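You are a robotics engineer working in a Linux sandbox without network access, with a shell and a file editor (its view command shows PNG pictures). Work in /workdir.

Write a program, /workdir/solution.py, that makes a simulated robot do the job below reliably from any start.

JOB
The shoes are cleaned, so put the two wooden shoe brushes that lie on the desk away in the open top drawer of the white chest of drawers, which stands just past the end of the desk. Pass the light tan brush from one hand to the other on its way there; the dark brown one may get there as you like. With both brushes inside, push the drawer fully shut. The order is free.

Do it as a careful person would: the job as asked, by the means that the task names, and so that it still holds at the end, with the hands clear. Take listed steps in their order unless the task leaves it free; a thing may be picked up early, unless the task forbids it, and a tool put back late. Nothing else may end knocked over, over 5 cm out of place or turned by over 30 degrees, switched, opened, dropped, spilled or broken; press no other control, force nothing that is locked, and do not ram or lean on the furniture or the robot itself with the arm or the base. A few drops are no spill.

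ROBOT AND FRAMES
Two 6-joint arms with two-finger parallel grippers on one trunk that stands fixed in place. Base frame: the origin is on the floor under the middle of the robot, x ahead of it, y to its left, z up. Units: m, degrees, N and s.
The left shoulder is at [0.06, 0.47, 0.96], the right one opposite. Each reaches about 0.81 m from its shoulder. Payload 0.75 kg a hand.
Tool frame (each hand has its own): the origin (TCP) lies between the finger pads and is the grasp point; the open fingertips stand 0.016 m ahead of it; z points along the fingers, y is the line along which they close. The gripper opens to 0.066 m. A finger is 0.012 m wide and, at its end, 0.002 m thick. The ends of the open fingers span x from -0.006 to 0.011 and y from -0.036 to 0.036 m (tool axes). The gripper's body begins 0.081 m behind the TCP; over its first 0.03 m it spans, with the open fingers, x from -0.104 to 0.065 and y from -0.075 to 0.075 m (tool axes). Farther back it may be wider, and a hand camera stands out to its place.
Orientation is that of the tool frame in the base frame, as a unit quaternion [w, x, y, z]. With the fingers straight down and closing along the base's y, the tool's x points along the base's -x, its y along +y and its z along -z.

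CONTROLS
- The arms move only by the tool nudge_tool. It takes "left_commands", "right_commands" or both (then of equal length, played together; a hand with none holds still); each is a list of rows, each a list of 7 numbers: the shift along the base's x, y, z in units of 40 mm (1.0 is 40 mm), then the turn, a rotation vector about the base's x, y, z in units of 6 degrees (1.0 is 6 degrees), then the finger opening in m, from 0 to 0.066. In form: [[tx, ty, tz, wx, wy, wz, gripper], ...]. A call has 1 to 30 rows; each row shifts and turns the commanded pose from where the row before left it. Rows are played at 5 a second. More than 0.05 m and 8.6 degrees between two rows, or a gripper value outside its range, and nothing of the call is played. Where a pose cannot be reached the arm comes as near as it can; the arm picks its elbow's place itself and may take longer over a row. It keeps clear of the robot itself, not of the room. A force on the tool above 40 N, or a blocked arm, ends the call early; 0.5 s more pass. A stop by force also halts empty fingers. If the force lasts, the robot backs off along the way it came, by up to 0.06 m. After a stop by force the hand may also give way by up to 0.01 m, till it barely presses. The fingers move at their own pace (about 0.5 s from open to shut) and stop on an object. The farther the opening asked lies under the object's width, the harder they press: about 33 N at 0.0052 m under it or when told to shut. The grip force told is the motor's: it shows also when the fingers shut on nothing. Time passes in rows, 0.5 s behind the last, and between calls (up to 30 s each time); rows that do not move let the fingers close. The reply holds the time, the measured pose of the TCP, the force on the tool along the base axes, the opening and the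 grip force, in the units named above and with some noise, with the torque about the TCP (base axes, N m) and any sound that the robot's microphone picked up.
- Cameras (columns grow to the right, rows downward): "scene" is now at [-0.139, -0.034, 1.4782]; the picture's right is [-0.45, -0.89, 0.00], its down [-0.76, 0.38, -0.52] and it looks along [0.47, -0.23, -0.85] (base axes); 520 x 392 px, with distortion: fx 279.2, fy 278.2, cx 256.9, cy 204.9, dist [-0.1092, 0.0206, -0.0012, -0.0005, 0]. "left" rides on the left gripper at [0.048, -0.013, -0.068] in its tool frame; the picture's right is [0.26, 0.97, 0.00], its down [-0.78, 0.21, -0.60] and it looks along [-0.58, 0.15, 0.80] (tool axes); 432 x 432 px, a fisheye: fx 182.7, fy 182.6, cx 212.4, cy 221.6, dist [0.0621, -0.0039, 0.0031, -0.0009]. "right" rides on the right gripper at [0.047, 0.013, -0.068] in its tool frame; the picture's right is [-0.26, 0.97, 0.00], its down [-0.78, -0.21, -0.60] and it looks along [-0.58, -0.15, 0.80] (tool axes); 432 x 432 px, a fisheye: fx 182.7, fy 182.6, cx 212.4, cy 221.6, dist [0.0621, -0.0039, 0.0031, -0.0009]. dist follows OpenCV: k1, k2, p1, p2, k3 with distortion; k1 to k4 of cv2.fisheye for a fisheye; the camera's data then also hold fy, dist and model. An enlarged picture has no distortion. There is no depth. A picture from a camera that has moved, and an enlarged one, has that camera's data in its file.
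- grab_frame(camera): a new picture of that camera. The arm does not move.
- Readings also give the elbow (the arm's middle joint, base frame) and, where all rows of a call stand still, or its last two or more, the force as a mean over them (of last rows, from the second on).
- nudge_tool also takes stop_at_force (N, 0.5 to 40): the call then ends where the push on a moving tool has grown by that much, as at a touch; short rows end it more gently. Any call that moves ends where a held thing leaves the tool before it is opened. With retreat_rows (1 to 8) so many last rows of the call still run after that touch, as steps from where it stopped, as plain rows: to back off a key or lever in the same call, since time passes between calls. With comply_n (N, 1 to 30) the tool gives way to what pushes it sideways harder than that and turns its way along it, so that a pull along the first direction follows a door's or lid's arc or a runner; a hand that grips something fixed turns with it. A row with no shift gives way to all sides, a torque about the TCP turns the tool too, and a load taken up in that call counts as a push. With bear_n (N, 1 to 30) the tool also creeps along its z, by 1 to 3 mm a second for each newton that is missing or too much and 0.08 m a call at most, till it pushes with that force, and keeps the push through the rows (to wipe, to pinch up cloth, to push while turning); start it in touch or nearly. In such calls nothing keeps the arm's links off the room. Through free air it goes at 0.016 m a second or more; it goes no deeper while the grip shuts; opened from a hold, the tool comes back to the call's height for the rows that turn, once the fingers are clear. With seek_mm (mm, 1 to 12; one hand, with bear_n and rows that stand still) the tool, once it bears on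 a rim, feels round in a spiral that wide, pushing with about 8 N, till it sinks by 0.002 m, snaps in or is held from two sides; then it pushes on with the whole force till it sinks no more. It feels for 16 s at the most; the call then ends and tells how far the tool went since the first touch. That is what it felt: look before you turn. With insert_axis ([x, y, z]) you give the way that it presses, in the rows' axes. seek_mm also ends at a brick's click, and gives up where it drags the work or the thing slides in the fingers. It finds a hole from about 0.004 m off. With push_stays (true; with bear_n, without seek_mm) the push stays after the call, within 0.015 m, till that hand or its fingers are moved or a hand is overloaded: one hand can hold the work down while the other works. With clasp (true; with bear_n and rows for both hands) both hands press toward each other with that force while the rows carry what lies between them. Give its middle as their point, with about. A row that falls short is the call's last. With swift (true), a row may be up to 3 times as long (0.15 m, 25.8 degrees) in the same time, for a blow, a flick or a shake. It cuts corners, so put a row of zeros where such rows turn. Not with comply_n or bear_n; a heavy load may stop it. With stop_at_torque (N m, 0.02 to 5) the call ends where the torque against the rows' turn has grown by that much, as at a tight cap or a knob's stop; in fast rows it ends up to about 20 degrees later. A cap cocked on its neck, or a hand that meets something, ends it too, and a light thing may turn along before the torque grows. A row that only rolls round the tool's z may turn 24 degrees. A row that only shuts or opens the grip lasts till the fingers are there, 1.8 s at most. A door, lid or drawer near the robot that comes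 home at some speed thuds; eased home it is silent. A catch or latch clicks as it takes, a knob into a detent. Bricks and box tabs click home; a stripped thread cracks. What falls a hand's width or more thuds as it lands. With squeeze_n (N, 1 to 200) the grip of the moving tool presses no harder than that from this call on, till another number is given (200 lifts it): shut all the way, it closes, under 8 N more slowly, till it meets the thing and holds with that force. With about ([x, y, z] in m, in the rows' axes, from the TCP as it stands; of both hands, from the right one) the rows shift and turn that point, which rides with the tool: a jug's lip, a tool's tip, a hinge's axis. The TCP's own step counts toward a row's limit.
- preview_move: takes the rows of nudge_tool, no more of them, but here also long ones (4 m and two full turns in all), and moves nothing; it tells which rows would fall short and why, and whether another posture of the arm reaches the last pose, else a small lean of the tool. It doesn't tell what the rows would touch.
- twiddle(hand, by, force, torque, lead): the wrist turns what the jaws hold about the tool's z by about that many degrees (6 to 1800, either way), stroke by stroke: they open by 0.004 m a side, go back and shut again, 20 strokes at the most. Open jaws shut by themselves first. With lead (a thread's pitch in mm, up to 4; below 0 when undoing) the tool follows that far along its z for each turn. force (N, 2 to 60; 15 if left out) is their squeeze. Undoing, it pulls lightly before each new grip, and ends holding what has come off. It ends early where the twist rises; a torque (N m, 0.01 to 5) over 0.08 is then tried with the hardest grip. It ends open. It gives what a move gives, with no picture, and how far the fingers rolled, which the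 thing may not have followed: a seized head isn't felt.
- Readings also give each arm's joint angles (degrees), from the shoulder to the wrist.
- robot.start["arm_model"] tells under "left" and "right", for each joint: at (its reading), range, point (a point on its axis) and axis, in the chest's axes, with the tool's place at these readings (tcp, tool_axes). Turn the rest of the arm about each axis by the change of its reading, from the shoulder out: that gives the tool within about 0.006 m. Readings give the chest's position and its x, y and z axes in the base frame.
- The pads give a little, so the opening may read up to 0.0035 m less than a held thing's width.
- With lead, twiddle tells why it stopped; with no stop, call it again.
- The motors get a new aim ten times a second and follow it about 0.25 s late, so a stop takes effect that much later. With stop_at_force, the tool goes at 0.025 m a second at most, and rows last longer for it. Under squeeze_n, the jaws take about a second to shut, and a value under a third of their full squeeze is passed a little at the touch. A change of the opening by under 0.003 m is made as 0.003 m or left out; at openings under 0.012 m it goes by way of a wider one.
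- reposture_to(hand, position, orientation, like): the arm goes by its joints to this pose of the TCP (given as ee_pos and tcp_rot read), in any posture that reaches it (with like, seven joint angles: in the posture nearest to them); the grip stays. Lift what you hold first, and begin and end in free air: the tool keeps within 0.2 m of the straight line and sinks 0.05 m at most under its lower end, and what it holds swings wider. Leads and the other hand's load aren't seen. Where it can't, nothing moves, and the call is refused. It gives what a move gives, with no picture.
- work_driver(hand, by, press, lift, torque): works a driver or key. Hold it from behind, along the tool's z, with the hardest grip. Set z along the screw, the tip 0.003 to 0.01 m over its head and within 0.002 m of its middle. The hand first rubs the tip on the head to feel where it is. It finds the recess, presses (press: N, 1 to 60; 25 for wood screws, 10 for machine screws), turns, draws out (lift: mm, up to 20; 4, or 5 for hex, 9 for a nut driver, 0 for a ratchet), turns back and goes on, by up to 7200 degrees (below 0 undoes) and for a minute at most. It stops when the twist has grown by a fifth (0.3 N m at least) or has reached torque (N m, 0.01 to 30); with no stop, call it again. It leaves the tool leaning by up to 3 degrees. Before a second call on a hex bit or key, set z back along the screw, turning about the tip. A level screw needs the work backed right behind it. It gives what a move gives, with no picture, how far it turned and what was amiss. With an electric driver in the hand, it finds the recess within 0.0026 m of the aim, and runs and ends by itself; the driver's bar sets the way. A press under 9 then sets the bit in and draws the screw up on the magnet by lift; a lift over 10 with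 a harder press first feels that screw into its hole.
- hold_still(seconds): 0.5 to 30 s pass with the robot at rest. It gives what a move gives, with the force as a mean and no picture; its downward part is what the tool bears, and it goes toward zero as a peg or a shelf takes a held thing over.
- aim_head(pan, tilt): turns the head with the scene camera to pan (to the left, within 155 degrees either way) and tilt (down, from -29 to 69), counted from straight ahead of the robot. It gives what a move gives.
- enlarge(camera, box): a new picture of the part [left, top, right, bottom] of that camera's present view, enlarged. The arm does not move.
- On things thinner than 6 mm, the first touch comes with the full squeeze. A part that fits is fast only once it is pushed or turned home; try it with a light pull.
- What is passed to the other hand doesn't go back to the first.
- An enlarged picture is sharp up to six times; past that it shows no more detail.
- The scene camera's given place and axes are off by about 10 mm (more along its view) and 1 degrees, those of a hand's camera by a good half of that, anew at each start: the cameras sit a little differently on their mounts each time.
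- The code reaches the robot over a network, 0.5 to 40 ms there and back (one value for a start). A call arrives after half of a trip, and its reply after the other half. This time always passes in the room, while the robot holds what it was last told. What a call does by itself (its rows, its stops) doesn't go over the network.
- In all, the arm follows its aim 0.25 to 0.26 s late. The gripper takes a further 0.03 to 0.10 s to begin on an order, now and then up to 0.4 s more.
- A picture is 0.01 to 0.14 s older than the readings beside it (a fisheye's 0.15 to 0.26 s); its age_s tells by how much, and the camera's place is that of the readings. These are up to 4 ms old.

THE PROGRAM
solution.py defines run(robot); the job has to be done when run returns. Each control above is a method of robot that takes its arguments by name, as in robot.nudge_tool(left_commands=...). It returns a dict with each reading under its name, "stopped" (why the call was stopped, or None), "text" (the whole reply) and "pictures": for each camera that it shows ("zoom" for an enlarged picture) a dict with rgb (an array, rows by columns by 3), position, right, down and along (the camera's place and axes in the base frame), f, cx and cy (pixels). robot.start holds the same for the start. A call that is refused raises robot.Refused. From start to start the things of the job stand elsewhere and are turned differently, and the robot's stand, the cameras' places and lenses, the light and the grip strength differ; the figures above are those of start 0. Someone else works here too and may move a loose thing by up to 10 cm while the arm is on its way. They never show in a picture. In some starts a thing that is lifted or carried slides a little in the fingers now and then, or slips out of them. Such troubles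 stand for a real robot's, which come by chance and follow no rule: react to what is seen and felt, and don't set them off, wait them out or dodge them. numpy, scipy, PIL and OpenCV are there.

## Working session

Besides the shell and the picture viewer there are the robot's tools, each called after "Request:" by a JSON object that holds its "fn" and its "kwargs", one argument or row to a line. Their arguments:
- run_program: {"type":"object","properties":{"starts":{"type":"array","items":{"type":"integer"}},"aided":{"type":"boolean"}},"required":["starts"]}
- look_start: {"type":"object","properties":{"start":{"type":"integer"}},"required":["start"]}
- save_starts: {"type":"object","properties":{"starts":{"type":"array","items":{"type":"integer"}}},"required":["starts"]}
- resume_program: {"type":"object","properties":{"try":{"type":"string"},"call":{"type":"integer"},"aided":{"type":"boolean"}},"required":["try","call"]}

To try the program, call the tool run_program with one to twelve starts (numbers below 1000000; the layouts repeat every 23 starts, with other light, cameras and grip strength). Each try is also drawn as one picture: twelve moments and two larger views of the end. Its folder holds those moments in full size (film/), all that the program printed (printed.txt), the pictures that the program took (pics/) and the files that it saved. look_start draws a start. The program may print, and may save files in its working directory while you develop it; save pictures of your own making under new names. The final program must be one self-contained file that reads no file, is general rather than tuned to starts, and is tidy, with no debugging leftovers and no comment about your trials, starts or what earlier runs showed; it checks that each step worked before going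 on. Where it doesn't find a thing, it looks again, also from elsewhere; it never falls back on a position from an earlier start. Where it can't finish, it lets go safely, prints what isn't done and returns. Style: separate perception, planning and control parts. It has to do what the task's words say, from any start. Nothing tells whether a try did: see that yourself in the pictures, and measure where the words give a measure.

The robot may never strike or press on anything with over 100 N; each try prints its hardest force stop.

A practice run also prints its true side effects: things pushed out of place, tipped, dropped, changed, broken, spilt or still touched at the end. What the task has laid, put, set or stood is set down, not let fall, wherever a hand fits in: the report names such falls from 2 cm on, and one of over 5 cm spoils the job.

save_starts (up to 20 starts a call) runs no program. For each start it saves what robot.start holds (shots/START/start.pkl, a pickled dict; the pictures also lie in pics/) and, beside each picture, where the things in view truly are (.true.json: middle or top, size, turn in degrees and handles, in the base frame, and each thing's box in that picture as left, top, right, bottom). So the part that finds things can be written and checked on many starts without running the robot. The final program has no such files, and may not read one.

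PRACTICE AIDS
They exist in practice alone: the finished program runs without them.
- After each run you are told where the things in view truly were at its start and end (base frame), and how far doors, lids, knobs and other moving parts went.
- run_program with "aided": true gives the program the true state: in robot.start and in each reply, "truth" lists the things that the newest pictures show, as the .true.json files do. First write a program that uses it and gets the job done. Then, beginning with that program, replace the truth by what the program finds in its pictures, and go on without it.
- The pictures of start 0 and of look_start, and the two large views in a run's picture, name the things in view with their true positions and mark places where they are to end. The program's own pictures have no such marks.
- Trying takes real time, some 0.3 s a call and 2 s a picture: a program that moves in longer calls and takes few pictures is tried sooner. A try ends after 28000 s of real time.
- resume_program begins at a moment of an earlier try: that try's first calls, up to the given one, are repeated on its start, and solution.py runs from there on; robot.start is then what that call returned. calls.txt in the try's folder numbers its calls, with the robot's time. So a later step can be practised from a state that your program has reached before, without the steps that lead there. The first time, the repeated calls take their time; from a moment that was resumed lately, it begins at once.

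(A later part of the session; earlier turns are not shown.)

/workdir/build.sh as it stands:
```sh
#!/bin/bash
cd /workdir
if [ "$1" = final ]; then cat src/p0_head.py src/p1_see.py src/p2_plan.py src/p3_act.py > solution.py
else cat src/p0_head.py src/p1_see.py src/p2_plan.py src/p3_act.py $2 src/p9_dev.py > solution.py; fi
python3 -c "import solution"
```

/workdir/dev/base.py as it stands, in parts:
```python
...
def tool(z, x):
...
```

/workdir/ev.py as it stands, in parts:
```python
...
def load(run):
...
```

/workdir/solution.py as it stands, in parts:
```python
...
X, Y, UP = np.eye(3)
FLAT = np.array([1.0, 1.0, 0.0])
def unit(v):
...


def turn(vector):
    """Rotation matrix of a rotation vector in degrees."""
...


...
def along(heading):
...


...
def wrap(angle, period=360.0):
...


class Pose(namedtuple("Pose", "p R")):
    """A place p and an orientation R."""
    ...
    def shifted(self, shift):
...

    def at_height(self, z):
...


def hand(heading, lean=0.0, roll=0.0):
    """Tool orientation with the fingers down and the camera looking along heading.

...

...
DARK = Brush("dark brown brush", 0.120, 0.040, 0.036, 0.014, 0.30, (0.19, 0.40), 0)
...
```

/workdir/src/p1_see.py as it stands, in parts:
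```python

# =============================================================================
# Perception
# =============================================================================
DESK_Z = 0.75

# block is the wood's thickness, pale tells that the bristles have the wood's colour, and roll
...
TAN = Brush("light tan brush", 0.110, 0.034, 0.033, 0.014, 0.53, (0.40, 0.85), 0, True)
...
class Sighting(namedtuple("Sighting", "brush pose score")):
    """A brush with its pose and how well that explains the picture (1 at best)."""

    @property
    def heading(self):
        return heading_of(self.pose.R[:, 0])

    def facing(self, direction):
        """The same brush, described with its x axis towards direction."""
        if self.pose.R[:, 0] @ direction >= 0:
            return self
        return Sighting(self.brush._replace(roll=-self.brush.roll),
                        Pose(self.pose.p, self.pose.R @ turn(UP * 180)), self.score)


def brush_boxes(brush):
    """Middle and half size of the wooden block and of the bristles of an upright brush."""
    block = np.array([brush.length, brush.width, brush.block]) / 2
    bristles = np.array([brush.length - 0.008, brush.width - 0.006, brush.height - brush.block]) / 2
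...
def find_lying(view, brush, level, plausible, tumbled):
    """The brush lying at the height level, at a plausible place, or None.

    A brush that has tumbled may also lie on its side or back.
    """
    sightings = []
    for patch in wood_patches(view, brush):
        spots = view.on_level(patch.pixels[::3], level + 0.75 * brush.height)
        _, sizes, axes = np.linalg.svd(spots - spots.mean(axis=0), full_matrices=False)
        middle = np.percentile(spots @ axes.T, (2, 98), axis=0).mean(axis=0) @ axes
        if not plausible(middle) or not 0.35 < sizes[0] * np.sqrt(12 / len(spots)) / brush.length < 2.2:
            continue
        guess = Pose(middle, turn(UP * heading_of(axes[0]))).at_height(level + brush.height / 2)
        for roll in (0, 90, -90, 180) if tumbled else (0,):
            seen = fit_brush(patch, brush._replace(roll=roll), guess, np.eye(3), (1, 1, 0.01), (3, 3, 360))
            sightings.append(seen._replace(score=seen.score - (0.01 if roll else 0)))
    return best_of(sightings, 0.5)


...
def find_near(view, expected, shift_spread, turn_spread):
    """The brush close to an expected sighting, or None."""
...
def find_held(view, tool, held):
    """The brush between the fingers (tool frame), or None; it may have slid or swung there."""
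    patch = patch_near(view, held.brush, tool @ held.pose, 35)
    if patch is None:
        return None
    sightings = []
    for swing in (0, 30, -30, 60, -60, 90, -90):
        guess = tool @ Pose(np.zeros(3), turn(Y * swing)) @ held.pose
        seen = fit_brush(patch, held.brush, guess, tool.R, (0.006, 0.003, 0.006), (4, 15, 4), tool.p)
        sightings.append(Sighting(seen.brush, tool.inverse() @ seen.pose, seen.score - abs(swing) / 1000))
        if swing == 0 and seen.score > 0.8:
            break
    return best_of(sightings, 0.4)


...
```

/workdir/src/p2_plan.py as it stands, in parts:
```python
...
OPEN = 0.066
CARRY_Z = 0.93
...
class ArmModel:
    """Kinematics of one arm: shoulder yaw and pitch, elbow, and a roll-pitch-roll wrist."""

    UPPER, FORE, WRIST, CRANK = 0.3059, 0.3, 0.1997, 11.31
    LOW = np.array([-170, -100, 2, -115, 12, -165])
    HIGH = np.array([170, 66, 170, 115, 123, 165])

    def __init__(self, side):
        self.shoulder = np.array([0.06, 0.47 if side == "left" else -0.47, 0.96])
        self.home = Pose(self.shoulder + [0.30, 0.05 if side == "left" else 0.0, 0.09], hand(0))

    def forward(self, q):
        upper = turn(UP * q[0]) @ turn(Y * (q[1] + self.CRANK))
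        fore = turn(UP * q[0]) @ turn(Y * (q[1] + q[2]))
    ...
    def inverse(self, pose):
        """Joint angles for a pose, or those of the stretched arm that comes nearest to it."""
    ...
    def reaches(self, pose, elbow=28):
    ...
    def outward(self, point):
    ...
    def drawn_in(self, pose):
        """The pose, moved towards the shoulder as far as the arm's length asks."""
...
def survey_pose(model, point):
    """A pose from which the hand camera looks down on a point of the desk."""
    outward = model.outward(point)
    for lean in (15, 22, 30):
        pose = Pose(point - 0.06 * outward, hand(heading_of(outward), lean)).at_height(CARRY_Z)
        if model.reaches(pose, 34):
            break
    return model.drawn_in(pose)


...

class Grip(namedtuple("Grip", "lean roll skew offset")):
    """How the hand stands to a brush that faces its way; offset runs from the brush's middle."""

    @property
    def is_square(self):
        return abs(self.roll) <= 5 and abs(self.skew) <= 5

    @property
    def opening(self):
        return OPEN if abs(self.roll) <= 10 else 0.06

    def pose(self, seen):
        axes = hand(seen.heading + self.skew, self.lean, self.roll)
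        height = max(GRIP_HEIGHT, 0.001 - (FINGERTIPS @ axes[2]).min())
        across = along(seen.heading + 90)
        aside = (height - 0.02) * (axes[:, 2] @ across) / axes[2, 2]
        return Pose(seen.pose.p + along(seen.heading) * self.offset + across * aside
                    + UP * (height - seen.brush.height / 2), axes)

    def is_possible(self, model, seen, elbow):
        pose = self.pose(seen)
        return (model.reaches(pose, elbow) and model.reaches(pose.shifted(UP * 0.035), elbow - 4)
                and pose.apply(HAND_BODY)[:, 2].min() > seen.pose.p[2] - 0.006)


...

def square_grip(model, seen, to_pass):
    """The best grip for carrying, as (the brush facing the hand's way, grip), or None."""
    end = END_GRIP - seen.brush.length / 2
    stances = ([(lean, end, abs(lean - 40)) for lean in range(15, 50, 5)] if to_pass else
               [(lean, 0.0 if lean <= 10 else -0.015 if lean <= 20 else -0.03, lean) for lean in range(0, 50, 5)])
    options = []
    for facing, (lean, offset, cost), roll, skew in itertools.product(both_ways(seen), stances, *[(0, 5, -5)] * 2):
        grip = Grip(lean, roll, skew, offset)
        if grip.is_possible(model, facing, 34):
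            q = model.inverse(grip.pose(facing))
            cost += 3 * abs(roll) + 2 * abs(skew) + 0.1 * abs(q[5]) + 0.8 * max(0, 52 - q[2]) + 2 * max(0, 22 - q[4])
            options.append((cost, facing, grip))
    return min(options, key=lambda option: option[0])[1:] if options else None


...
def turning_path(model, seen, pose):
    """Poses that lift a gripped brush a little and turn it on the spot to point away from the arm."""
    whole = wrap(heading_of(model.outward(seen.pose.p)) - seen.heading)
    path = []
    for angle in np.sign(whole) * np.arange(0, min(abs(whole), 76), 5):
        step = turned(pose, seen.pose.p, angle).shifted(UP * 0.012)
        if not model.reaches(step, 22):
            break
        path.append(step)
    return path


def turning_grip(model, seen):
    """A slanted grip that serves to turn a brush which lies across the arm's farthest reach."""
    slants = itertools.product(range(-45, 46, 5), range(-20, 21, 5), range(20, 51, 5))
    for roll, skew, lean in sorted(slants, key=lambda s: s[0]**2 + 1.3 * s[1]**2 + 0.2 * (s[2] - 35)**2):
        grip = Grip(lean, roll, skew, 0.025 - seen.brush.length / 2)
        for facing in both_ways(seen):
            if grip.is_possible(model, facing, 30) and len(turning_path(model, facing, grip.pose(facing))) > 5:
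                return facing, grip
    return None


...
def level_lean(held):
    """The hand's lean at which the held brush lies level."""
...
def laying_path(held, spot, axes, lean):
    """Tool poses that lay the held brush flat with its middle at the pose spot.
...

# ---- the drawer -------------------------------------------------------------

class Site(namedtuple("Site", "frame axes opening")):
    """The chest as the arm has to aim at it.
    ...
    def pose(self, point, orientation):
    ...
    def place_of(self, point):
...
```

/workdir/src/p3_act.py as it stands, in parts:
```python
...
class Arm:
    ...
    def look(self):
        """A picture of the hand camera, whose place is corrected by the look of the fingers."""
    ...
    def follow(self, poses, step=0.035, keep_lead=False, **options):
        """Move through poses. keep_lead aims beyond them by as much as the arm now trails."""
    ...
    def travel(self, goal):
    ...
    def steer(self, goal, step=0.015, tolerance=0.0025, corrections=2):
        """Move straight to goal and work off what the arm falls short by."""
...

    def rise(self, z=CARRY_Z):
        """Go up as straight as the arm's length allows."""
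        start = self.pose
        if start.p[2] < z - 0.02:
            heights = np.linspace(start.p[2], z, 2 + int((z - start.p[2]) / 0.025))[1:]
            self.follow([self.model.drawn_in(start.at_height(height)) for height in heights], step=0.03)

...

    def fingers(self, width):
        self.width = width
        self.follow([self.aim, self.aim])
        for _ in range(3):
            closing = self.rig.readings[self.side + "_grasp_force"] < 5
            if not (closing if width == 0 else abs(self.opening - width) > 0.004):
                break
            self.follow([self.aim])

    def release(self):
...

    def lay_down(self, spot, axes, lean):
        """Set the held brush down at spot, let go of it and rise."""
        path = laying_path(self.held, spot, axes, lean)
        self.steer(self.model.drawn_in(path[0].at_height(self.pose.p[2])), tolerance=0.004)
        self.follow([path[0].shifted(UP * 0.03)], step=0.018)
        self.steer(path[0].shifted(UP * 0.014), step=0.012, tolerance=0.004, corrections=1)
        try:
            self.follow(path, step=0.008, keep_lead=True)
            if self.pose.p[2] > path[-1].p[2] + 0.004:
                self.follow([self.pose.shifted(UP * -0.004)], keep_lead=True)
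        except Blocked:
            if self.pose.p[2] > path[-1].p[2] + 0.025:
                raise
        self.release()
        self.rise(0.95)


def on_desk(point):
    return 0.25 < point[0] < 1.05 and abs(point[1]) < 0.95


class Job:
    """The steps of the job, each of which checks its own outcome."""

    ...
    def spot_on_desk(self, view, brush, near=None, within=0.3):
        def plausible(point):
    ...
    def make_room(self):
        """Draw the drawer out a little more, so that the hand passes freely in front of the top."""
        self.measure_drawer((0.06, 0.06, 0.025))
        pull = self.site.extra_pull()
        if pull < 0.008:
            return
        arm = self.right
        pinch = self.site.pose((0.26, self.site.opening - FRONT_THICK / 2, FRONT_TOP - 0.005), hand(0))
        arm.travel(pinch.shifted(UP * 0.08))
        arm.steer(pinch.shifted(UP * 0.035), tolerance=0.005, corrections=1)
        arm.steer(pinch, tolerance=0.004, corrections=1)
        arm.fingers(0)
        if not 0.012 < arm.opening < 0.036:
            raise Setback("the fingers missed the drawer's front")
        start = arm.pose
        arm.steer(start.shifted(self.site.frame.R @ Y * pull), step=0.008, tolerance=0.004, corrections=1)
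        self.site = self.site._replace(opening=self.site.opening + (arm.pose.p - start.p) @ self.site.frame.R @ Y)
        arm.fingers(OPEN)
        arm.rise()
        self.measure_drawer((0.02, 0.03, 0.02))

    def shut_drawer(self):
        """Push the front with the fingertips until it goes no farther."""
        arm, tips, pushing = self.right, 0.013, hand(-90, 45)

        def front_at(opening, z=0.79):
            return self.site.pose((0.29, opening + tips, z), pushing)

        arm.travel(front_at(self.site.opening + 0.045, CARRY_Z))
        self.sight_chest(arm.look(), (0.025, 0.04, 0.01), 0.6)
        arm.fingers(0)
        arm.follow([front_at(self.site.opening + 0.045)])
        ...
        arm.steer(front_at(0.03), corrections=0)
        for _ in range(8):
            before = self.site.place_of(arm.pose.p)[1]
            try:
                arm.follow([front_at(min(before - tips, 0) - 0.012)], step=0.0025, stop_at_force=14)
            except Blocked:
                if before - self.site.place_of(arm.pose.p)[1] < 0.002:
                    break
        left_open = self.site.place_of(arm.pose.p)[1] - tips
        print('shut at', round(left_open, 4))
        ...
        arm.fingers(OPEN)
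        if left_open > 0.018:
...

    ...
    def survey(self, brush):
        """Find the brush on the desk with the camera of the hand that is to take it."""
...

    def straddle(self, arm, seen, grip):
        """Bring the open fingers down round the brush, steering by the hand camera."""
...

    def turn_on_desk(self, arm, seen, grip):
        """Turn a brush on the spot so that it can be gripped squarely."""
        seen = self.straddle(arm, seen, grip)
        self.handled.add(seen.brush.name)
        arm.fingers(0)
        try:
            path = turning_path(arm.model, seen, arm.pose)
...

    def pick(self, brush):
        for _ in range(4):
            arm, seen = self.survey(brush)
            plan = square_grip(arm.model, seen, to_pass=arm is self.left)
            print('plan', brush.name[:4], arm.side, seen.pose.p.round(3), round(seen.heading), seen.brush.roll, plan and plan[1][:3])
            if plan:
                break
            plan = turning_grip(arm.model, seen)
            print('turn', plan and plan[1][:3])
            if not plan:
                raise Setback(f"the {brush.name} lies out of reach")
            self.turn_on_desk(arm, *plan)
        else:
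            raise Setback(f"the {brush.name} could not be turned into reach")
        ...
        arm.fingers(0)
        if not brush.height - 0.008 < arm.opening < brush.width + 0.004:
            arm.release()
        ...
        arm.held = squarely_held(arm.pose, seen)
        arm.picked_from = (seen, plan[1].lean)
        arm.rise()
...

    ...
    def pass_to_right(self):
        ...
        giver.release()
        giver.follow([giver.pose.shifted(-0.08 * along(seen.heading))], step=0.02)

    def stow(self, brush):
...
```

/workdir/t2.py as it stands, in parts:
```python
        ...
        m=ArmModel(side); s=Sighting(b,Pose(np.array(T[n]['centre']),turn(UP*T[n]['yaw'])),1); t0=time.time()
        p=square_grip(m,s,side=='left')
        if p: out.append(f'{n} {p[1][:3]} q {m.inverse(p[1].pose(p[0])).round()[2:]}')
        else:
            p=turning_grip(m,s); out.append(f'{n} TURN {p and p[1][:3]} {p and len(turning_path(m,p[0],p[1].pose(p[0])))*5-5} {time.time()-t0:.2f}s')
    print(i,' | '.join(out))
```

```bash
cd /workdir && python3 show.py 011_start3 94 126; python3 show.py 012_start19 160 176
```

```text
94 fingers<pass_to_right r n2 d[0 0 0] p[416 -127 925] o33.1 g24 F[6 6 7] q[72 5 78 97]
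95 fingers<release<pass_to_right l n2 d[0 0 0] p[382 -72 923] o66.0 g0 F[-3 6 2] q[81 2 20 -3]
96 pass_to_right l n5 d[-48 67 -6] p[338 -4 903] o66.0 g0 F[10 -14 -5] q[104 0 10 0]
97 travel<stow r n30 d[-92 -556 22] p[325 -682 940] o33.1 g24 F[14 -8 0] q[110 -6 71 -18]
98 travel<stow r n12 d[-188 -48 -8] p[138 -731 936] o33.1 g24 F[6 -12 0] q[124 -11 68 -65]
100 look<check_hold<stow find_held ligh r0 [29 0 12] h180 pitch-10 s0.96 chest [43 -857 4] o0.230 q0.99
101 steer<lay_down<stow r n1 d[-2 -2 0] p[135 -734 937] o33.1 g23 F[5 -11 0] q[125 -11 68 -65]
102 lay_down<stow r n11 d[ 1 1 -193] p[136 -734 751] o33.1 g24 F[2 -2 5] q[135 -20 29 -52]
103 steer<lay_down<stow r n2 d[0 0 -20] p[134 -730 730] o33.1 g23 F[-3 4 6] q[135 -24 26 -48]
104 steer<lay_down<stow r n1 d[2 -4 1] p[134 -732 730] o33.1 g24 F[-3 5 7] q[135 -25 26 -46]
105 lay_down<stow r n3 d[2 -1 -13] p[137 -732 718] o33.1 g24 F[-2 5 6] q[135 -26 23 -45]
106 fingers<release<lay_down r n2 d[0 0 0] p[138 -734 717] o66.0 g0 F[1 2 6] q[135 -27 23 -44]
107 rise<lay_down<stow r n10 d[-1 4 235] p[135 -730 942] o66.0 g0 F[0 1 -9] q[124 -10 70 -66]
108 travel<spot_in_drawer<stow r n5 d[-33 1 1] p[105 -733 949] o66.0 g0 F[4 -14 3] q[125 -1 68 -82]
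110 look<spot_in_drawer<stow find_lying ligh r0 [96 -732 715] h2 pitch-0 s0.98 T[105 -732 708] 179
111 travel<shut_drawer r n30 d[139 66 -20] p[245 -667 935] o66.0 g0 F[2 -2 6] q[128 -28 70 33]
112 travel<shut_drawer r n23 d[102 112 0] p[346 -556 935] o66.0 g0 F[2 0 6] q[130 -49 70 123]
114 look<shut_drawer<_run_code chest [62 -866 13] o0.234 q0.88
115 fingers<shut_drawer r n2 d[0 0 0] p[346 -555 934] o0.0 g18 F[-1 1 3] q[130 -49 70 124]
116 shut_drawer<_run_code r n4 d[ 1 -2 -132] p[348 -556 804] o0.0 g18 F[4 2 4] q[134 -61 54 149]
117 steer<shut_drawer r n2 d[-1 -26 -5] p[348 -582 798] o0.0 g18 F[5 2 3] q[135 -66 51 149]
118 steer<shut_drawer r n16 d[-2 -225 1] p[344 -802 795] o0.0 g18 F[-8 12 8] q[123 -92 34 134]
119 shut_drawer<_run_code r n16 d[1 -40 4] p[343 -829 796] o0.0 g18 F[-1 2 4] q[119 -91 32 130] STOP stopped in row 13 (right hand): the force on the t
120 shut_drawer<_run_code r n9 d[3 -20 3] p[344 -829 796] o0.0 g18 F[-1 2 4] q[120 -91 32 130] STOP stopped in row 4 (right hand): the force on the to
121 shut_drawer<_run_code r n7 d[3 90 143] p[344 -741 928] o0.0 g18 F[-2 -1 -10] q[126 -60 47 103]
122 fingers<shut_drawer r n2 d[0 0 0] p[344 -740 929] o65.8 g0 F[-1 -1 -10] q[126 -60 47 102]
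123 fingers<release<recover r n2 d[0 0 0] p[344 -740 930] o65.8 g0 F[-1 -1 -9] q[125 -60 47 102]
124 fingers<release<recover l n2 d[0 0 0] p[336 -4 911] o66.0 g0 F[1 1 0] q[105 -1 10 0]
125 travel<park<let_go r n27 d[14 269 111] p[362 -474 1043] o65.8 g0 F[-2 0 -10] q[104 0 87 0]
126 travel<park<let_go l n21 d[23 526 127] p[362 520 1037] o66.0 g0 F[7 0 -3] q[104 0 86 -10]
161 look<shut_drawer<_run_code chest [193 -912 -15] o0.225 q0.86
162 fingers<shut_drawer r n2 d[0 0 0] p[392 -617 932] o0.0 g26 F[1 -2 4] q[120 -55 69 127]
163 shut_drawer<_run_code r n5 d[-1 26 -143] p[391 -593 789] o0.0 g26 F[2 0 5] q[126 -68 54 157]
164 steer<shut_drawer r n2 d[1 -24 -1] p[393 -613 785] o0.0 g26 F[4 2 3] q[126 -72 51 157]
165 steer<shut_drawer r n15 d[-1 -219 2] p[392 -828 786] o0.0 g26 F[-9 10 8] q[112 -90 36 141]
166 shut_drawer<_run_code r n16 d[1 -39 -1] p[390 -869 783] o0.0 g26 F[-8 8 6] q[106 -91 34 136]
167 shut_drawer<_run_code r n3 d[0 -7 0] p[389 -876 783] o0.0 g26 F[-10 9 6] q[105 -90 34 135]
168 shut_drawer<_run_code r n3 d[0 -7 0] p[390 -881 782] o0.0 g26 F[-11 16 9] q[104 -90 33 134]
169 shut_drawer<_run_code r n2 d[0 -5 0] p[391 -881 781] o0.0 g26 F[-2 1 0] q[104 -89 33 133] STOP stopped in row 2 (right hand): the force on the to
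170 shut_drawer<_run_code r n7 d[0 90 146] p[388 -793 918] o0.0 g26 F[-1 -1 -9] q[114 -65 45 112]
171 fingers<shut_drawer r n2 d[0 0 0] p[389 -793 920] o65.9 g0 F[7 -3 -6] q[114 -65 45 112]
172 fingers<release<recover r n2 d[0 0 0] p[389 -793 921] o65.9 g0 F[8 -3 -5] q[114 -65 45 112]
173 fingers<release<recover l n2 d[0 0 0] p[355 6 909] o65.7 g0 F[-2 1 -1] q[95 12 28 -14]
174 rise<recover<let_go l n1 d[-1 4 19] p[351 13 912] o65.7 g0 F[-4 1 -10] q[94 14 33 -16]
175 travel<park<let_go r n29 d[-31 321 122] p[364 -476 1050] o65.9 g0 F[1 -1 -8] q[103 1 88 -1]
176 travel<park<let_go l n18 d[5 514 120] p[364 520 1051] o65.7 g0 F[14 2 5] q[102 2 88 -11]
```

```bash
cd /workdir && python3 - <<'E'
p='src/p1_see.py'; s=open(p).read()
s=s.replace('''        if not plausible(middle) or not 0.35 < sizes[0] * np.sqrt(12 / len(spots)) / brush.length < 2.2:
            continue
''','''        in_size = 0.35 < sizes[0] * np.sqrt(12 / len(spots)) / brush.length < 2.2
        from_above = unit(view.pose.p - middle)[2] > 0.25
        if not (in_size and from_above and plausible(middle)):
            continue
''')
s=s.replace('''        guess = tool @ Pose(np.zeros(3), turn(Y * swing)) @ held.pose
''','''        guess = tool @ held.swung(swing).pose
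''')
s=s.replace('''                        Pose(self.pose.p, self.pose.R @ turn(UP * 180)), self.score)
''','''                        Pose(self.pose.p, self.pose.R @ turn(UP * 180)), self.score)

    def swung(self, angle):
        """A brush given in the tool frame, after it has swung nose down between the fingers."""
        return self._replace(pose=Pose(np.zeros(3), turn(Y * angle)) @ self.pose)
''')
open(p,'w').write(s)

p='src/p2_plan.py'; s=open(p).read()
a=s.index('class Grip('); b=s.index('    @property\n    def opening')
s=s[:a]+'''class Grip(namedtuple("Grip", "lean roll skew offset carries")):
    """How the hand stands to a brush that faces its way.

    offset runs from the brush's middle, and carries tells that the grip is square enough for that.
    """

'''+s[b:]
s=s.replace('''def square_grip(model, seen, to_pass):
    """The best grip for carrying, as (the brush facing the hand's way, grip), or None."""''','''def square_grip(model, seen, elbow, to_pass):
    """The best grip for carrying that leaves the elbow bent so much, or None.

    A grip is returned behind the sighting of the brush as it faces the hand's way.
    """''')
s=s.replace('''        grip = Grip(lean, roll, skew, offset)
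        if grip.is_possible(model, facing, 34):''','''        grip = Grip(lean, roll, skew, offset, True)
        if grip.is_possible(model, facing, elbow):''')
s=s.replace("def turning_grip(model, seen):","def turning_grip(model, seen, elbow):")
s=s.replace("0.025 - seen.brush.length / 2)","0.025 - seen.brush.length / 2, False)")
s=s.replace("grip.is_possible(model, facing, 30) and len","grip.is_possible(model, facing, elbow) and len")
s=s.replace('''    def is_possible(self, model, seen, elbow):''','''    def hover(self, model, seen):
        return model.drawn_in(self.pose(seen).shifted(UP * 0.07))

    def is_possible(self, model, seen, elbow):''')
s=s.replace('''

# ---- the drawer ---''','''

def laying_path_from(tool, held, spot, axes, lean):
    """The laying path of a brush that hangs so steeply that it touches down with the tool here."""
    heavy_end = -np.sign(held.pose.inverse().p[0])
    paths = [laying_path(held.swung(heavy_end * angle), spot, axes, lean) for angle in range(0, 90, 5)]
    path = min(paths, key=lambda poses: abs(poses[0].p[2] - tool.p[2]))
    return [pose.shifted((tool.p - path[0].p) * FLAT) for pose in path]


# ---- the drawer ---''')
open(p,'w').write(s)

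p='src/p3_act.py'; s=open(p).read()
s=s.replace('''    def rise(self, z=CARRY_Z):''','''    def feel_towards(self, goal, step):
        """Move slowly to goal; tell whether something stands in the way.

        The joints' friction can pass for a touch, so only a stop without headway counts.
        """
        for _ in range(8):
            before = self.pose.p
            try:
                self.follow([goal], step, stop_at_force=14)
                return False
            except Blocked:
                if (self.pose.p - before) @ unit(goal.p - before) < 0.002:
                    break
        return True

    def rise(self, z=CARRY_Z):''')
s=s.replace('''    def fingers(self, width):
        self.width = width
        self.follow([self.aim, self.aim])
''','''    def fingers(self, width):
        self.width = width
        self.follow([self.aim, self.aim], squeeze_n=FULL_SQUEEZE)
''')
s=s.replace('''# =============================================================================

class Setback''','''# =============================================================================
LIGHT_SQUEEZE, FULL_SQUEEZE = 8, 200


class Setback''')
a=s.index('    def lay_down('); b=s.index('def on_desk(')
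s=s[:a]+'''    def lay_down(self, spot, axes, lean):
        """Set the held brush down at spot, let go of it and rise."""
        path = laying_path(self.held, spot, axes, lean)
        self.steer(self.model.drawn_in(path[0].at_height(self.pose.p[2])), tolerance=0.004)
        self.follow([path[0].at_height(spot.p[2] + self.held.brush.length)], step=0.018)
        if self.feel_towards(path[0].shifted(UP * 0.016), 0.005):
            path = laying_path_from(self.pose, self.held, spot, axes, lean)
        else:
            self.steer(path[0].shifted(UP * 0.012), tolerance=0.004, corrections=1)
        swivels = path[0].p[2] > path[-1].p[2] + 0.025
        try:
            self.follow(path, 0.008, keep_lead=True, squeeze_n=LIGHT_SQUEEZE if swivels else FULL_SQUEEZE)
            if self.pose.p[2] > path[-1].p[2] + 0.004:
                self.follow([self.pose.shifted(UP * -0.004)], keep_lead=True)
        except Blocked:
            if self.grips_something and self.pose.p[2] > path[-1].p[2] + 0.025:
                self.fingers(0)
                raise
        self.release()
        self.rise(0.95)


'''+s[b:]
s=s.replace('''        for _ in range(8):
            before = self.site.place_of(arm.pose.p)[1]
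            try:
                arm.follow([front_at(min(before - tips, 0) - 0.012)], step=0.0025, stop_at_force=14)
            except Blocked:
                if before - self.site.place_of(arm.pose.p)[1] < 0.002:
                    break
''','''        arm.feel_towards(front_at(-0.06), 0.0025)
''')
a=s.index('    def straddle('); b=s.index('    def turn_on_desk(')
s=s[:a]+'''    def look_again(self, arm, seen):
        now = self.spot_on_desk(arm.look(), seen.brush, seen.pose.p, 0.2)
        if not now:
            raise Setback(f"the {seen.brush.name} is no longer where it was")
        return now.facing(seen.pose.R[:, 0])

    def hover(self, arm, seen):
        """Choose a grip and bring the hand over the brush, till the view from there bears it out."""
        grip = None
        for elbow in (36, 38, 40, 42, 44):
            if grip and grip.is_possible(arm.model, seen, 24):
                arm.steer(grip.hover(arm.model, seen), corrections=1)
            else:
                plan = square_grip(arm.model, seen, elbow, arm is self.left) or turning_grip(arm.model, seen, elbow)
                if not plan:
                    raise Setback(f"the {seen.brush.name} lies out of reach")
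                seen, grip = plan
                print('plan', seen.brush.name[:4], seen.pose.p.round(3), round(seen.heading), seen.brush.roll, grip[:3], grip[4])
                arm.rise()
                arm.travel(grip.hover(arm.model, seen))
            before, seen = seen, self.look_again(arm, seen)
            if grip.is_possible(arm.model, seen, 24) and not has_moved(before, seen, 0.02):
                return seen, grip
        raise Setback(f"no grip on the {seen.brush.name} holds good")

    def straddle(self, arm, seen, grip):
        """Bring the open fingers down round the brush, steering by the hand camera."""
        def aside(sighting):
            across = along(sighting.heading + 90)
            return across * ((grip.pose(sighting).p - arm.pose.p) @ across)

        for _ in range(4):
            arm.steer(grip.pose(seen).shifted(UP * 0.038))
            before, seen = seen, self.look_again(arm, seen)
            if has_moved(before, seen, 0.025):
                raise Setback(f"the {seen.brush.name} has been moved")
            if np.linalg.norm(aside(seen)) < 0.003:
                break
        if grip.opening < OPEN:
            arm.fingers(grip.opening)
        arm.steer(grip.pose(seen), step=0.01, corrections=2 if grip.carries else 1)
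        now = find_near(arm.look(), seen, 0.005, 3) or seen
        if has_moved(seen, now, 0.02) or arm.pose.p[2] > grip.pose(now).p[2] + 0.012:
            raise Setback(f"the {seen.brush.name} is not between the fingers")
        if np.linalg.norm(aside(now)) > 0.004:
            arm.steer(arm.pose.shifted(aside(now)), corrections=1)
        return now

'''+s[b:]
s=s.replace('''        seen = self.straddle(arm, seen, grip)
        self.handled.add(seen.brush.name)
        arm.fingers(0)
        try:''','''        arm.fingers(0)
        try:''')
a=s.index('    def pick('); b=s.index('        if not brush.height - 0.008 < arm.opening')
s=s[:a]+'''    def pick(self, brush):
        for _ in range(4):
            arm, seen = self.survey(brush)
            seen, grip = self.hover(arm, seen)
            seen = self.straddle(arm, seen, grip)
            self.handled.add(brush.name)
            if grip.carries:
                break
            self.turn_on_desk(arm, seen, grip)
        else:
            raise Setback(f"the {brush.name} could not be turned into reach")
        arm.fingers(0)
'''+s[b:]
s=s.replace("(seen, plan[1].lean)","(seen, grip.lean)")
s=s.replace('''def on_desk(point):''','''def has_moved(before, now, distance):
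    return np.linalg.norm(now.pose.p - before.pose.p) > distance or abs(wrap(now.heading - before.heading)) > 12


def on_desk(point):''')
s=s.replace('''        giver.follow([giver.pose.shifted(-0.08 * along(seen.heading))], step=0.02)
''','''        back = giver.pose.shifted(-0.05 * along(seen.heading))
        giver.follow([back, Pose(back.p - 0.04 * back.R[:, 2], hand(seen.heading, 30))], step=0.02)
''')
open(p,'w').write(s)
E
./build.sh && sed -i 's/square_grip(m,s,side/square_grip(m,s,36,side/; s/turning_grip(m,s)/turning_grip(m,s,36)/' t2.py && python3 t2.py | grep -i turn; python3 - <<'E'
from solution import *
held=Sighting(TAN,Pose(hand(0,40).T@np.array([0.033,0,-0.0065]),hand(0,40).T),1)
print(level_lean(held),level_lean(held.swung(60)))
spot=Pose(np.array([.6,.4,.7665]),np.eye(3))
for p in laying_path_from(Pose(np.array([.567,.4,.84]),hand(0,40)),held,spot,spot.R,40): print(p.p.round(3))
E
```

```text
12 horse TURN (35, -15, -10) 65 0.07s | crepe (40, 0, 0) q [  68.   43.   69. -115.]
14 horse (15, 0, 0) q [ 47.  11.  61. -43.] | crepe TURN (30, -15, -5) 65 0.05s
15 horse TURN (30, 10, 10) 75 0.05s | crepe (40, 0, 0) q [ 89. -56.  46. 110.]
19 horse (25, 0, 0) q [ 51. -16.  49.  39.] | crepe TURN (30, 25, 5) 75 0.11s
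40.000000000000014 100.0
[0.567 0.4   0.84 ]
[0.555 0.4   0.841]
[0.543 0.4   0.84 ]
[0.53  0.4   0.838]
[0.519 0.4   0.835]
[0.508 0.4   0.83 ]
[0.497 0.4   0.823]
[0.488 0.4   0.815]
[0.48  0.4   0.806]
[0.473 0.4   0.796]
[0.468 0.4   0.785]
[0.464 0.4   0.773]
```

```bash
cd /workdir && grep -n "elbow" src/p2_plan.py; python3 - <<'E'
from solution import *
m=ArmModel('right')
for p,h in (((0.688,-0.350,0.770),-69),((0.690,-0.348,0.770),-70)):
    s=Sighting(DARK,Pose(np.array(p),turn(UP*h)),1)
    for g in (Grip(20,10,5,-0.035,False),Grip(35,10,10,-0.035,False),Grip(30,10,10,-0.035,False)):
        print(g[:3],m.inverse(g.pose(s)).round(),m.inverse(g.pose(s).shifted(UP*.035)).round(),g.is_possible(m,s,20))
    for e in (30,36,44): print(e,turning_grip(m,s,e)[1])
E
```

```text
16:    """Kinematics of one arm: shoulder yaw and pitch, elbow, and a roll-pitch-roll wrist."""
45:    def reaches(self, pose, elbow=28):
47:        return q[2] > elbow and (q > self.LOW).all() and (q < self.HIGH).all()
102:    def is_possible(self, model, seen, elbow):
104:        return (model.reaches(pose, elbow) and model.reaches(pose.shifted(UP * 0.035), elbow - 4)
112:def square_grip(model, seen, elbow, to_pass):
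113:    """The best grip for carrying that leaves the elbow bent so much, or None.
123:        if grip.is_possible(model, facing, elbow):
146:def turning_grip(model, seen, elbow):
152:            if grip.is_possible(model, facing, elbow) and len(turning_path(model, facing, grip.pose(facing))) > 5:
(20, 10, 5) [ 20.  66.  37. -21.  66.  92.] [ 20.  63.  37. -20.  70.  91.] True
(35, 10, 10) [ 24.  65.  44. -38.  63. 102.] [ 24.  61.  44. -37.  65.  99.] True
(30, 10, 10) [ 22.  64.  44. -32.  62.  97.] [ 22.  61.  44. -31.  65.  95.] True
30 Grip(lean=20, roll=10, skew=5, offset=-0.034999999999999996, carries=False)
36 Grip(lean=20, roll=10, skew=5, offset=-0.034999999999999996, carries=False)
44 Grip(lean=25, roll=15, skew=0, offset=-0.034999999999999996, carries=False)
(20, 10, 5) [ 20.  68.  34. -21.  68.  93.] [ 20.  65.  33. -20.  72.  91.] False
(35, 10, 10) [ 24.  67.  40. -38.  65. 101.] [ 24.  63.  41. -37.  67.  99.] False
(30, 10, 10) [ 23.  66.  40. -32.  64.  97.] [ 23.  62.  40. -31.  67.  95.] True
30 Grip(lean=30, roll=10, skew=10, offset=-0.034999999999999996, carries=False)
36 Grip(lean=30, roll=10, skew=10, offset=-0.034999999999999996, carries=False)
44 Grip(lean=30, roll=15, skew=5, offset=-0.034999999999999996, carries=False)
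```

```bash
cd /workdir && python3 - <<'E'
import pickle
st=pickle.load(open('shots/0/start.pkl','rb'))
print(st['arm_model']['right'])
E
grep -n "limit\|range\|70\|66" dev/base.py | head -20
```

```text
{'at': [5.98, -13.89, 0.0, 106.47, 0.04, 87.91, 5.85], 'range': [[-175.0, 175.0], [-104.0, 70.0], [0.0, 0.0], [2.0, 178.0], [-175.0, 175.0], [-105.0, 126.0], [-175.0, 175.0]], 'point': [[0.06, -0.47, -0.0481], [0.06, -0.47, 0.0], [0.06, -0.47, 0.0], [0.0459, -0.4715, 0.3055], [0.2446, -0.4507, 0.2965], [0.3439, -0.4403, 0.292], [0.343, -0.4403, 0.1873]], 'axis': [[0.0, 0.0, 1.0], [-0.1042, 0.9946, 0.0], [0.0, 0.0, 0.0], [-0.1042, 0.9946, 0.0], [0.9936, 0.1041, -0.045], [-0.1041, 0.9946, 0.0008], [-0.0086, -0.0001, -1.0]], 'slides': [False, False, False, False, False, False, False], 'tcp': [0.3423, -0.4403, 0.0923], 'tool_axes': [[-1.0, -0.0014, 0.0078], [-0.0014, 1.0, -0.0001], [-0.0078, -0.0001, -1.0]]}
26:        self.lo = np.array([-175, -104, 2, -175, -105, -175.]); self.hi = np.array([175, 70, 178, 175, 126, 175.])
80:            for _ in range(12): t = d / (1 + k[0] * t**2 + k[1] * t**4 + k[2] * t**6 + k[3] * t**8)
```

```bash
cd /workdir && python3 - <<'E'
p='src/p2_plan.py'; s=open(p).read()
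s=s.replace('''    LOW = np.array([-170, -100, 2, -115, 12, -165])
    HIGH = np.array([170, 66, 170, 115, 123, 165])''','''    LOW = np.array([-170, -100, 14, -115, 12, -165])
    HIGH = np.array([170, 69, 170, 115, 123, 165])''')
s=s.replace('''    def reaches(self, pose, elbow=28):
        q = self.inverse(pose)
        return q[2] > elbow and (q > self.LOW).all() and (q < self.HIGH).all()
''','''    def reaches(self, pose, spare):
        """Whether the arm reaches the pose, and also so much farther."""
        angles = (self.inverse(pose.shifted(self.outward(pose.p) * extra)) for extra in (spare, 0))
        return all((q > self.LOW).all() and (q < self.HIGH).all() for q in angles)
''')
s=s.replace("model.reaches(pose, 34)","model.reaches(pose, 0.012)")
s=s.replace('''    def is_possible(self, model, seen, elbow):
        pose = self.pose(seen)
        return (model.reaches(pose, elbow) and model.reaches(pose.shifted(UP * 0.035), elbow - 4)''','''    def is_possible(self, model, seen, spare):
        pose = self.pose(seen)
        return (model.reaches(pose, spare) and model.reaches(pose.shifted(UP * 0.035), spare - 0.004)''')
s=s.replace('''def square_grip(model, seen, elbow, to_pass):
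    """The best grip for carrying that leaves the elbow bent so much, or None.''','''def square_grip(model, seen, spare, to_pass):
    """The best grip for carrying that leaves so much reach to spare, or None.''')
s=s.replace("facing, elbow)","facing, spare)").replace("def turning_grip(model, seen, elbow)","def turning_grip(model, seen, spare)")
s=s.replace("model.reaches(step, 22)","model.reaches(step, 0.002)")
open(p,'w').write(s)
p='src/p3_act.py'; s=open(p).read()
s=s.replace("for elbow in (36, 38, 40, 42, 44):","for spare in (0.018, 0.018, 0.02, 0.022, 0.025):").replace("seen, elbow","seen, spare").replace("arm.model, seen, 24)","arm.model, seen, 0.005)")
open(p,'w').write(s)
E
./build.sh && sed -i 's/,36/,0.018/g' t2.py && python3 t2.py; grep -n elbow src/*
```

```text
[ 15.16339581  28.7080432  105.57615745  28.02814379  31.46992535
 -35.31348019] [ 15.16339581  28.7080432  105.57615745  28.02814379  31.46992535
 -35.31348019] [ 0.5 -0.3  0.8] 1.1102230246251565e-16
1.6653345369377348e-16
1 horse (25, 5, 0) q [ 47. -25.  59.  78.] | crepe (40, 0, 0) q [ 66. -42.  71. 116.]
2 horse (0, 0, 0) q [98. -0. 48. 89.] | crepe (40, 0, 0) q [ 71. -50.  51.  99.]
3 horse (5, 0, 0) q [50. -4. 69. 56.] | crepe (40, 0, 0) q [ 102.   70.   33. -112.]
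4 horse (30, 0, 0) q [ 49. -28.  53.  63.] | crepe (40, 0, 0) q [ 54.  44.  47. -78.]
5 horse (0, -5, 0) q [ 48.  -1.  68. -81.] | crepe (40, 0, 0) q [ 75. -52.  36.  85.]
6 horse (0, 0, 0) q [77. -0. 58.  9.] | crepe (40, 0, 0) q [100. -65.  38. 114.]
7 horse (0, 0, 0) q [76. -0. 59.  2.] | crepe (40, 0, 0) q [ 82. -44.  66. 125.]
8 horse (25, 0, 0) q [ 55.  17.  47. -41.] | crepe (40, 0, 0) q [ 60. -32.  28.  47.]
9 horse (0, 0, 0) q [ 75.   0.  59. -61.] | crepe (30, 0, 0) q [ 85. -13.  22.  20.]
10 horse (20, 0, 0) q [54. -8. 50. 23.] | crepe (40, 0, 0) q [  51.   43.   71. -104.]
11 horse (20, 0, 0) q [ 51. -11.  52.  32.] | crepe (25, 0, 0) q [ 98. -15.  21.  26.]
12 horse TURN (35, -20, -10) 65 0.11s | crepe (40, 0, 0) q [  68.   43.   69. -115.]
13 horse (15, 0, 0) q [59. -9. 54. 34.] | crepe (20, 0, 0) q [100.   5.  25. -10.]
14 horse (15, 0, 0) q [ 47.  11.  61. -43.] | crepe TURN (35, -20, -5) 65 0.08s
15 horse TURN (20, 15, 5) 75 0.06s | crepe (40, 0, 0) q [ 89. -56.  46. 110.]
16 horse (0, 0, 0) q [68. -0. 63.  7.] | crepe (40, 0, 0) q [  59.   41.   76. -116.]
17 horse (0, 0, 0) q [53. -0. 70. 82.] | crepe (40, 0, 0) q [ 65. -49.  45.  87.]
18 horse (0, 0, 0) q [ 48.   0.  73. -30.] | crepe (40, 0, 0) q [  55.   41.   76. -113.]
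19 horse (25, 0, 0) q [ 51. -16.  49.  39.] | crepe TURN (30, 25, 10) 75 0.16s
20 horse (20, 0, 0) q [ 46.  19.  64. -68.] | crepe TURN (30, 10, 5) 75 0.03s
21 horse (5, 0, 0) q [ 46.   4.  70. -48.] | crepe (40, 0, 0) q [  86.   47.   62. -123.]
22 horse (20, 0, 0) q [51.  0. 50. -1.] | crepe (40, 0, 0) q [ 77. -53.  46.  99.]
src/p2_plan.py:16:    """Kinematics of one arm: shoulder yaw and pitch, elbow, and a roll-pitch-roll wrist."""
```

Request:
{"fn": "run_program", "kwargs": {
  "starts": [0,12,14,15,20,1],
  "aided": true
}}

```text
start 0: the program ran to its end; ended at 216 s after 138 calls; force stops 0; side effects: none; picture: runs/013_start0/film.png
truly, at the start (base frame, m): horsehair buffing brush middle [0.626, -0.36, 0.768], turned -144.0 degrees; top chest drawer inside top [0.06, -0.851, 0.692], turned 180.0 degrees; top chest drawer middle [0.06, -0.791, 0.723], slid to 0.2 (shut 0.0, open 0.343); lint roller middle [0.618, 0.183, 0.776], turned 0.0 degrees
truly, at the end (base frame, m): crepe suede brush middle [0.105, -0.96, 0.708], turned -180.0 degrees; top chest drawer middle [0.06, -0.991, 0.723], slid to -0.0 (shut 0.0, open 0.343)
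truly, parts that move: top chest drawer slides from 0 (shut) to 343 (open) mm: 200 at the start, -0 to 223.8 on the way, -0 at the end; desk lamp switch slides from 0 (shut) to 2 (open) mm: -0 at the start, -0 to -0 on the way, -0 at the end; second chest drawer slides from 0 (shut) to 343 (open) mm: 0 at the start, 0 to 0 on the way, 0 at the end; lint roller drum turns from 0 (shut) to 360 (open) degrees: 0 at the start, 0 to 0 on the way, 0 at the end; third chest drawer slides from 0 (shut) to 343 (open) mm: 0 at the start, 0 to 0 on the way, 0 at the end
plan dark [ 0.624 -0.359  0.766] 35 0 (0, 0, 0) True
plan ligh [0.532 0.471 0.768] -77 0 (40, 0, 0) True
Setback: the light tan brush has been moved
plan ligh [0.58  0.504 0.767] -82 0 (40, 0, 0) True
shut at 0.0019
Both brushes are in the drawer and it is shut.

start 12: the program ran to its end; ended at 348 s after 235 calls; force stops 0; side effects: none; picture: runs/013_start12/film.png
truly, at the start (base frame, m): horsehair buffing brush middle [0.735, -0.35, 0.768], turned -102.0 degrees; top chest drawer inside top [0.11, -0.851, 0.692], turned 180.0 degrees; crepe suede brush middle [0.59, 0.586, 0.766], turned -90.0 degrees; top chest drawer middle [0.11, -0.791, 0.723], slid to 0.2 (shut 0.0, open 0.343)
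truly, at the end (base frame, m): crepe suede brush middle [0.152, -0.965, 0.708], turned 179.0 degrees; top chest drawer middle [0.11, -0.991, 0.723], slid to -0.0 (shut 0.0, open 0.343)
truly, parts that move: top chest drawer slides from 0 (shut) to 343 (open) mm: 200 at the start, -0 to 230.6 on the way, -0 at the end; desk lamp switch slides from 0 (shut) to 2 (open) mm: -0 at the start, -0 to -0 on the way, -0 at the end; spray bottle trigger turns from 0 (shut) to 20 (open) degrees: -0 at the start, -0 to -0 on the way, -0 at the end; second chest drawer slides from 0 (shut) to 343 (open) mm: 0 at the start, 0 to 0 on the way, 0 at the end; lint roller drum turns from 0 (shut) to 360 (open) degrees: 0 at the start, 0 to 0 on the way, 0 at the end; third chest drawer slides from 0 (shut) to 343 (open) mm: 0 at the start, 0 to 0 on the way, 0 at the end
plan dark [ 0.735 -0.357  0.763] 82 0 (30, -25, -5) False
plan dark [ 0.742 -0.362  0.758] 6 0 (25, 0, 0) True
plan ligh [0.597 0.582 0.769] 94 0 (40, 0, 0) True
Setback: the light tan brush has slid in the fingers
plan ligh [0.592 0.606 0.767] 92 0 (40, 0, 0) True
Setback: stopped in row 7 (left hand): the held thing left the tool; the commanded pose is now the measured one
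plan ligh [0.581 0.525 0.774] 92 0 (40, 0, 0) True
Setback: the light tan brush has slid in the fingers
plan ligh [0.576 0.536 0.768] 92 0 (40, 0, 0) True
shut at 0.0071
Both brushes are in the drawer and it is shut.

start 14: the program ran to its end; ended at 224 s after 151 calls; force stops 0; side effects: none; picture: runs/013_start14/film.png
truly, at the start (base frame, m): horsehair buffing brush middle [0.687, -0.411, 0.768], turned 40.0 degrees; top chest drawer inside top [0.11, -0.951, 0.692], turned 180.0 degrees; crepe suede brush middle [0.724, 0.346, 0.766], turned 58.0 degrees; top chest drawer middle [0.11, -0.891, 0.723], slid to 0.2 (shut 0.0, open 0.343); lint roller middle [0.668, 0.083, 0.776], turned 0.0 degrees
truly, at the end (base frame, m): crepe suede brush middle [0.156, -1.064, 0.708], turned 0.0 degrees; top chest drawer middle [0.11, -1.091, 0.723], slid to -0.0 (shut 0.0, open 0.343)
truly, parts that move: top chest drawer slides from 0 (shut) to 343 (open) mm: 200 at the start, -0 to 230.8 on the way, -0 at the end; desk lamp switch slides from 0 (shut) to 2 (open) mm: -0 at the start, -0 to -0 on the way, -0 at the end; second chest drawer slides from 0 (shut) to 343 (open) mm: 0 at the start, 0 to 0 on the way, 0 at the end; lint roller drum turns from 0 (shut) to 360 (open) degrees: 0 at the start, 0 to 0 on the way, 0 at the end; third chest drawer slides from 0 (shut) to 343 (open) mm: 0 at the start, 0 to 0 on the way, 0 at the end
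plan dark [ 0.689 -0.407  0.766] 39 0 (15, 0, 0) True
plan ligh [0.727 0.346 0.768] 58 0 (30, -20, -5) False
plan ligh [0.729 0.34  0.769] -8 0 (35, 0, 0) True
shut at -0.0076
Both brushes are in the drawer and it is shut.

start 15: the program ran to its end; ended at 240 s after 160 calls; force stops 0; side effects: none; picture: runs/013_start15/film.png
truly, at the start (base frame, m): horsehair buffing brush middle [0.688, -0.348, 0.768], turned 109.0 degrees; top chest drawer inside top [0.06, -0.851, 0.692], turned 180.0 degrees; crepe suede brush middle [0.609, 0.51, 0.766], turned 131.0 degrees; top chest drawer middle [0.06, -0.791, 0.723], slid to 0.2 (shut 0.0, open 0.343); lint roller middle [0.618, 0.183, 0.776], turned 0.0 degrees
truly, at the end (base frame, m): crepe suede brush middle [0.106, -0.961, 0.708], turned 180.0 degrees; top chest drawer middle [0.06, -0.991, 0.723], slid to -0.0 (shut 0.0, open 0.343)
truly, parts that move: top chest drawer slides from 0 (shut) to 343 (open) mm: 200 at the start, -0 to 231.1 on the way, -0 at the end; desk lamp switch slides from 0 (shut) to 2 (open) mm: -0 at the start, -0 to -0 on the way, -0 at the end; lint roller drum turns from 0 (shut) to 360 (open) degrees: 0 at the start, 0 to 0 on the way, 0 at the end; second chest drawer slides from 0 (shut) to 343 (open) mm: 0 at the start, 0 to 0 on the way, 0 at the end
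plan dark [ 0.689 -0.349  0.769] -69 0 (30, 15, 5) False
plan dark [ 0.693 -0.348  0.766] 8 0 (15, 0, 0) True
plan ligh [0.608 0.503 0.772] -45 0 (40, 0, 0) True
Setback: the light tan brush has been moved
plan ligh [0.632 0.556 0.769] -41 0 (40, 0, 0) True
shut at -0.0032
Both brushes are in the drawer and it is shut.

start 20: the program ran to its end; ended at 265 s after 181 calls; force stops 0; side effects: none; picture: runs/013_start20/film.png
truly, at the start (base frame, m): horsehair buffing brush middle [0.668, -0.33, 0.768], turned 67.0 degrees; top chest drawer inside top [0.06, -0.851, 0.692], turned 180.0 degrees; crepe suede brush middle [0.661, 0.464, 0.766], turned 90.0 degrees; top chest drawer middle [0.06, -0.791, 0.723], slid to 0.2 (shut 0.0, open 0.343); lint roller middle [0.618, 0.183, 0.776], turned 0.0 degrees
truly, at the end (base frame, m): crepe suede brush middle [0.098, -0.959, 0.708], turned 179.0 degrees; top chest drawer middle [0.06, -0.991, 0.723], slid to -0.0 (shut 0.0, open 0.343)
truly, parts that move: top chest drawer slides from 0 (shut) to 343 (open) mm: 200 at the start, -0 to 228.3 on the way, -0 at the end; desk lamp switch slides from 0 (shut) to 2 (open) mm: -0 at the start, -0 to -0 on the way, -0 at the end; second chest drawer slides from 0 (shut) to 343 (open) mm: 0 at the start, 0 to 0 on the way, 0 at the end; lint roller drum turns from 0 (shut) to 360 (open) degrees: 0 at the start, 0 to 0 on the way, 0 at the end; third chest drawer slides from 0 (shut) to 343 (open) mm: 0 at the start, 0 to 0 on the way, 0 at the end
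plan dark [ 0.674 -0.337  0.762] 69 0 (25, 0, 0) True
plan ligh [0.655 0.46  0.765] -88 0 (25, 5, 5) True
Setback: the light tan brush has been moved
plan ligh [0.715 0.468 0.764] -86 0 (25, 20, 10) False
plan ligh [0.721 0.464 0.765] -9 0 (35, 0, 0) True
Setback: stopped in row 6 (left hand): the held thing left the tool; the commanded pose is now the measured one
plan ligh [0.696 0.465 0.765] -9 0 (30, 0, 0) True
shut at -0.0026
Both brushes are in the drawer and it is shut.

start 1: the program ran to its end; ended at 231 s after 154 calls; force stops 0; side effects: none; picture: runs/013_start1/film.png
truly, at the start (base frame, m): horsehair buffing brush middle [0.691, -0.339, 0.768], turned 134.0 degrees; top chest drawer inside top [0.11, -0.851, 0.692], turned 180.0 degrees; crepe suede brush middle [0.587, 0.586, 0.766], turned -68.0 degrees; top chest drawer middle [0.11, -0.791, 0.723], slid to 0.2 (shut 0.0, open 0.343)
truly, at the end (base frame, m): crepe suede brush middle [0.106, -0.963, 0.708], turned 0.0 degrees; top chest drawer middle [0.11, -0.991, 0.723], slid to -0.0 (shut 0.0, open 0.343)
truly, parts that move: top chest drawer slides from 0 (shut) to 343 (open) mm: 200 at the start, -0 to 231.1 on the way, -0 at the end; desk lamp switch slides from 0 (shut) to 2 (open) mm: -0 at the start, -0 to -0 on the way, -0 at the end; second chest drawer slides from 0 (shut) to 343 (open) mm: 0 at the start, 0 to 0 on the way, 0 at the end; lint roller drum turns from 0 (shut) to 360 (open) degrees: 0 at the start, 0 to 0 on the way, 0 at the end; third chest drawer slides from 0 (shut) to 343 (open) mm: 0 at the start, 0 to 0 on the way, 0 at the end
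plan dark [ 0.686 -0.343  0.756] -45 0 (25, 5, 0) True
plan dark [ 0.722 -0.335  0.76 ] -45 0 (35, 10, 5) False
plan dark [ 0.722 -0.343  0.751] 7 0 (25, 0, 0) True
plan ligh [0.581 0.59  0.764] -76 0 (40, 0, 0) True
shut at -0.0246
Both brushes are in the drawer and it is shut.
```

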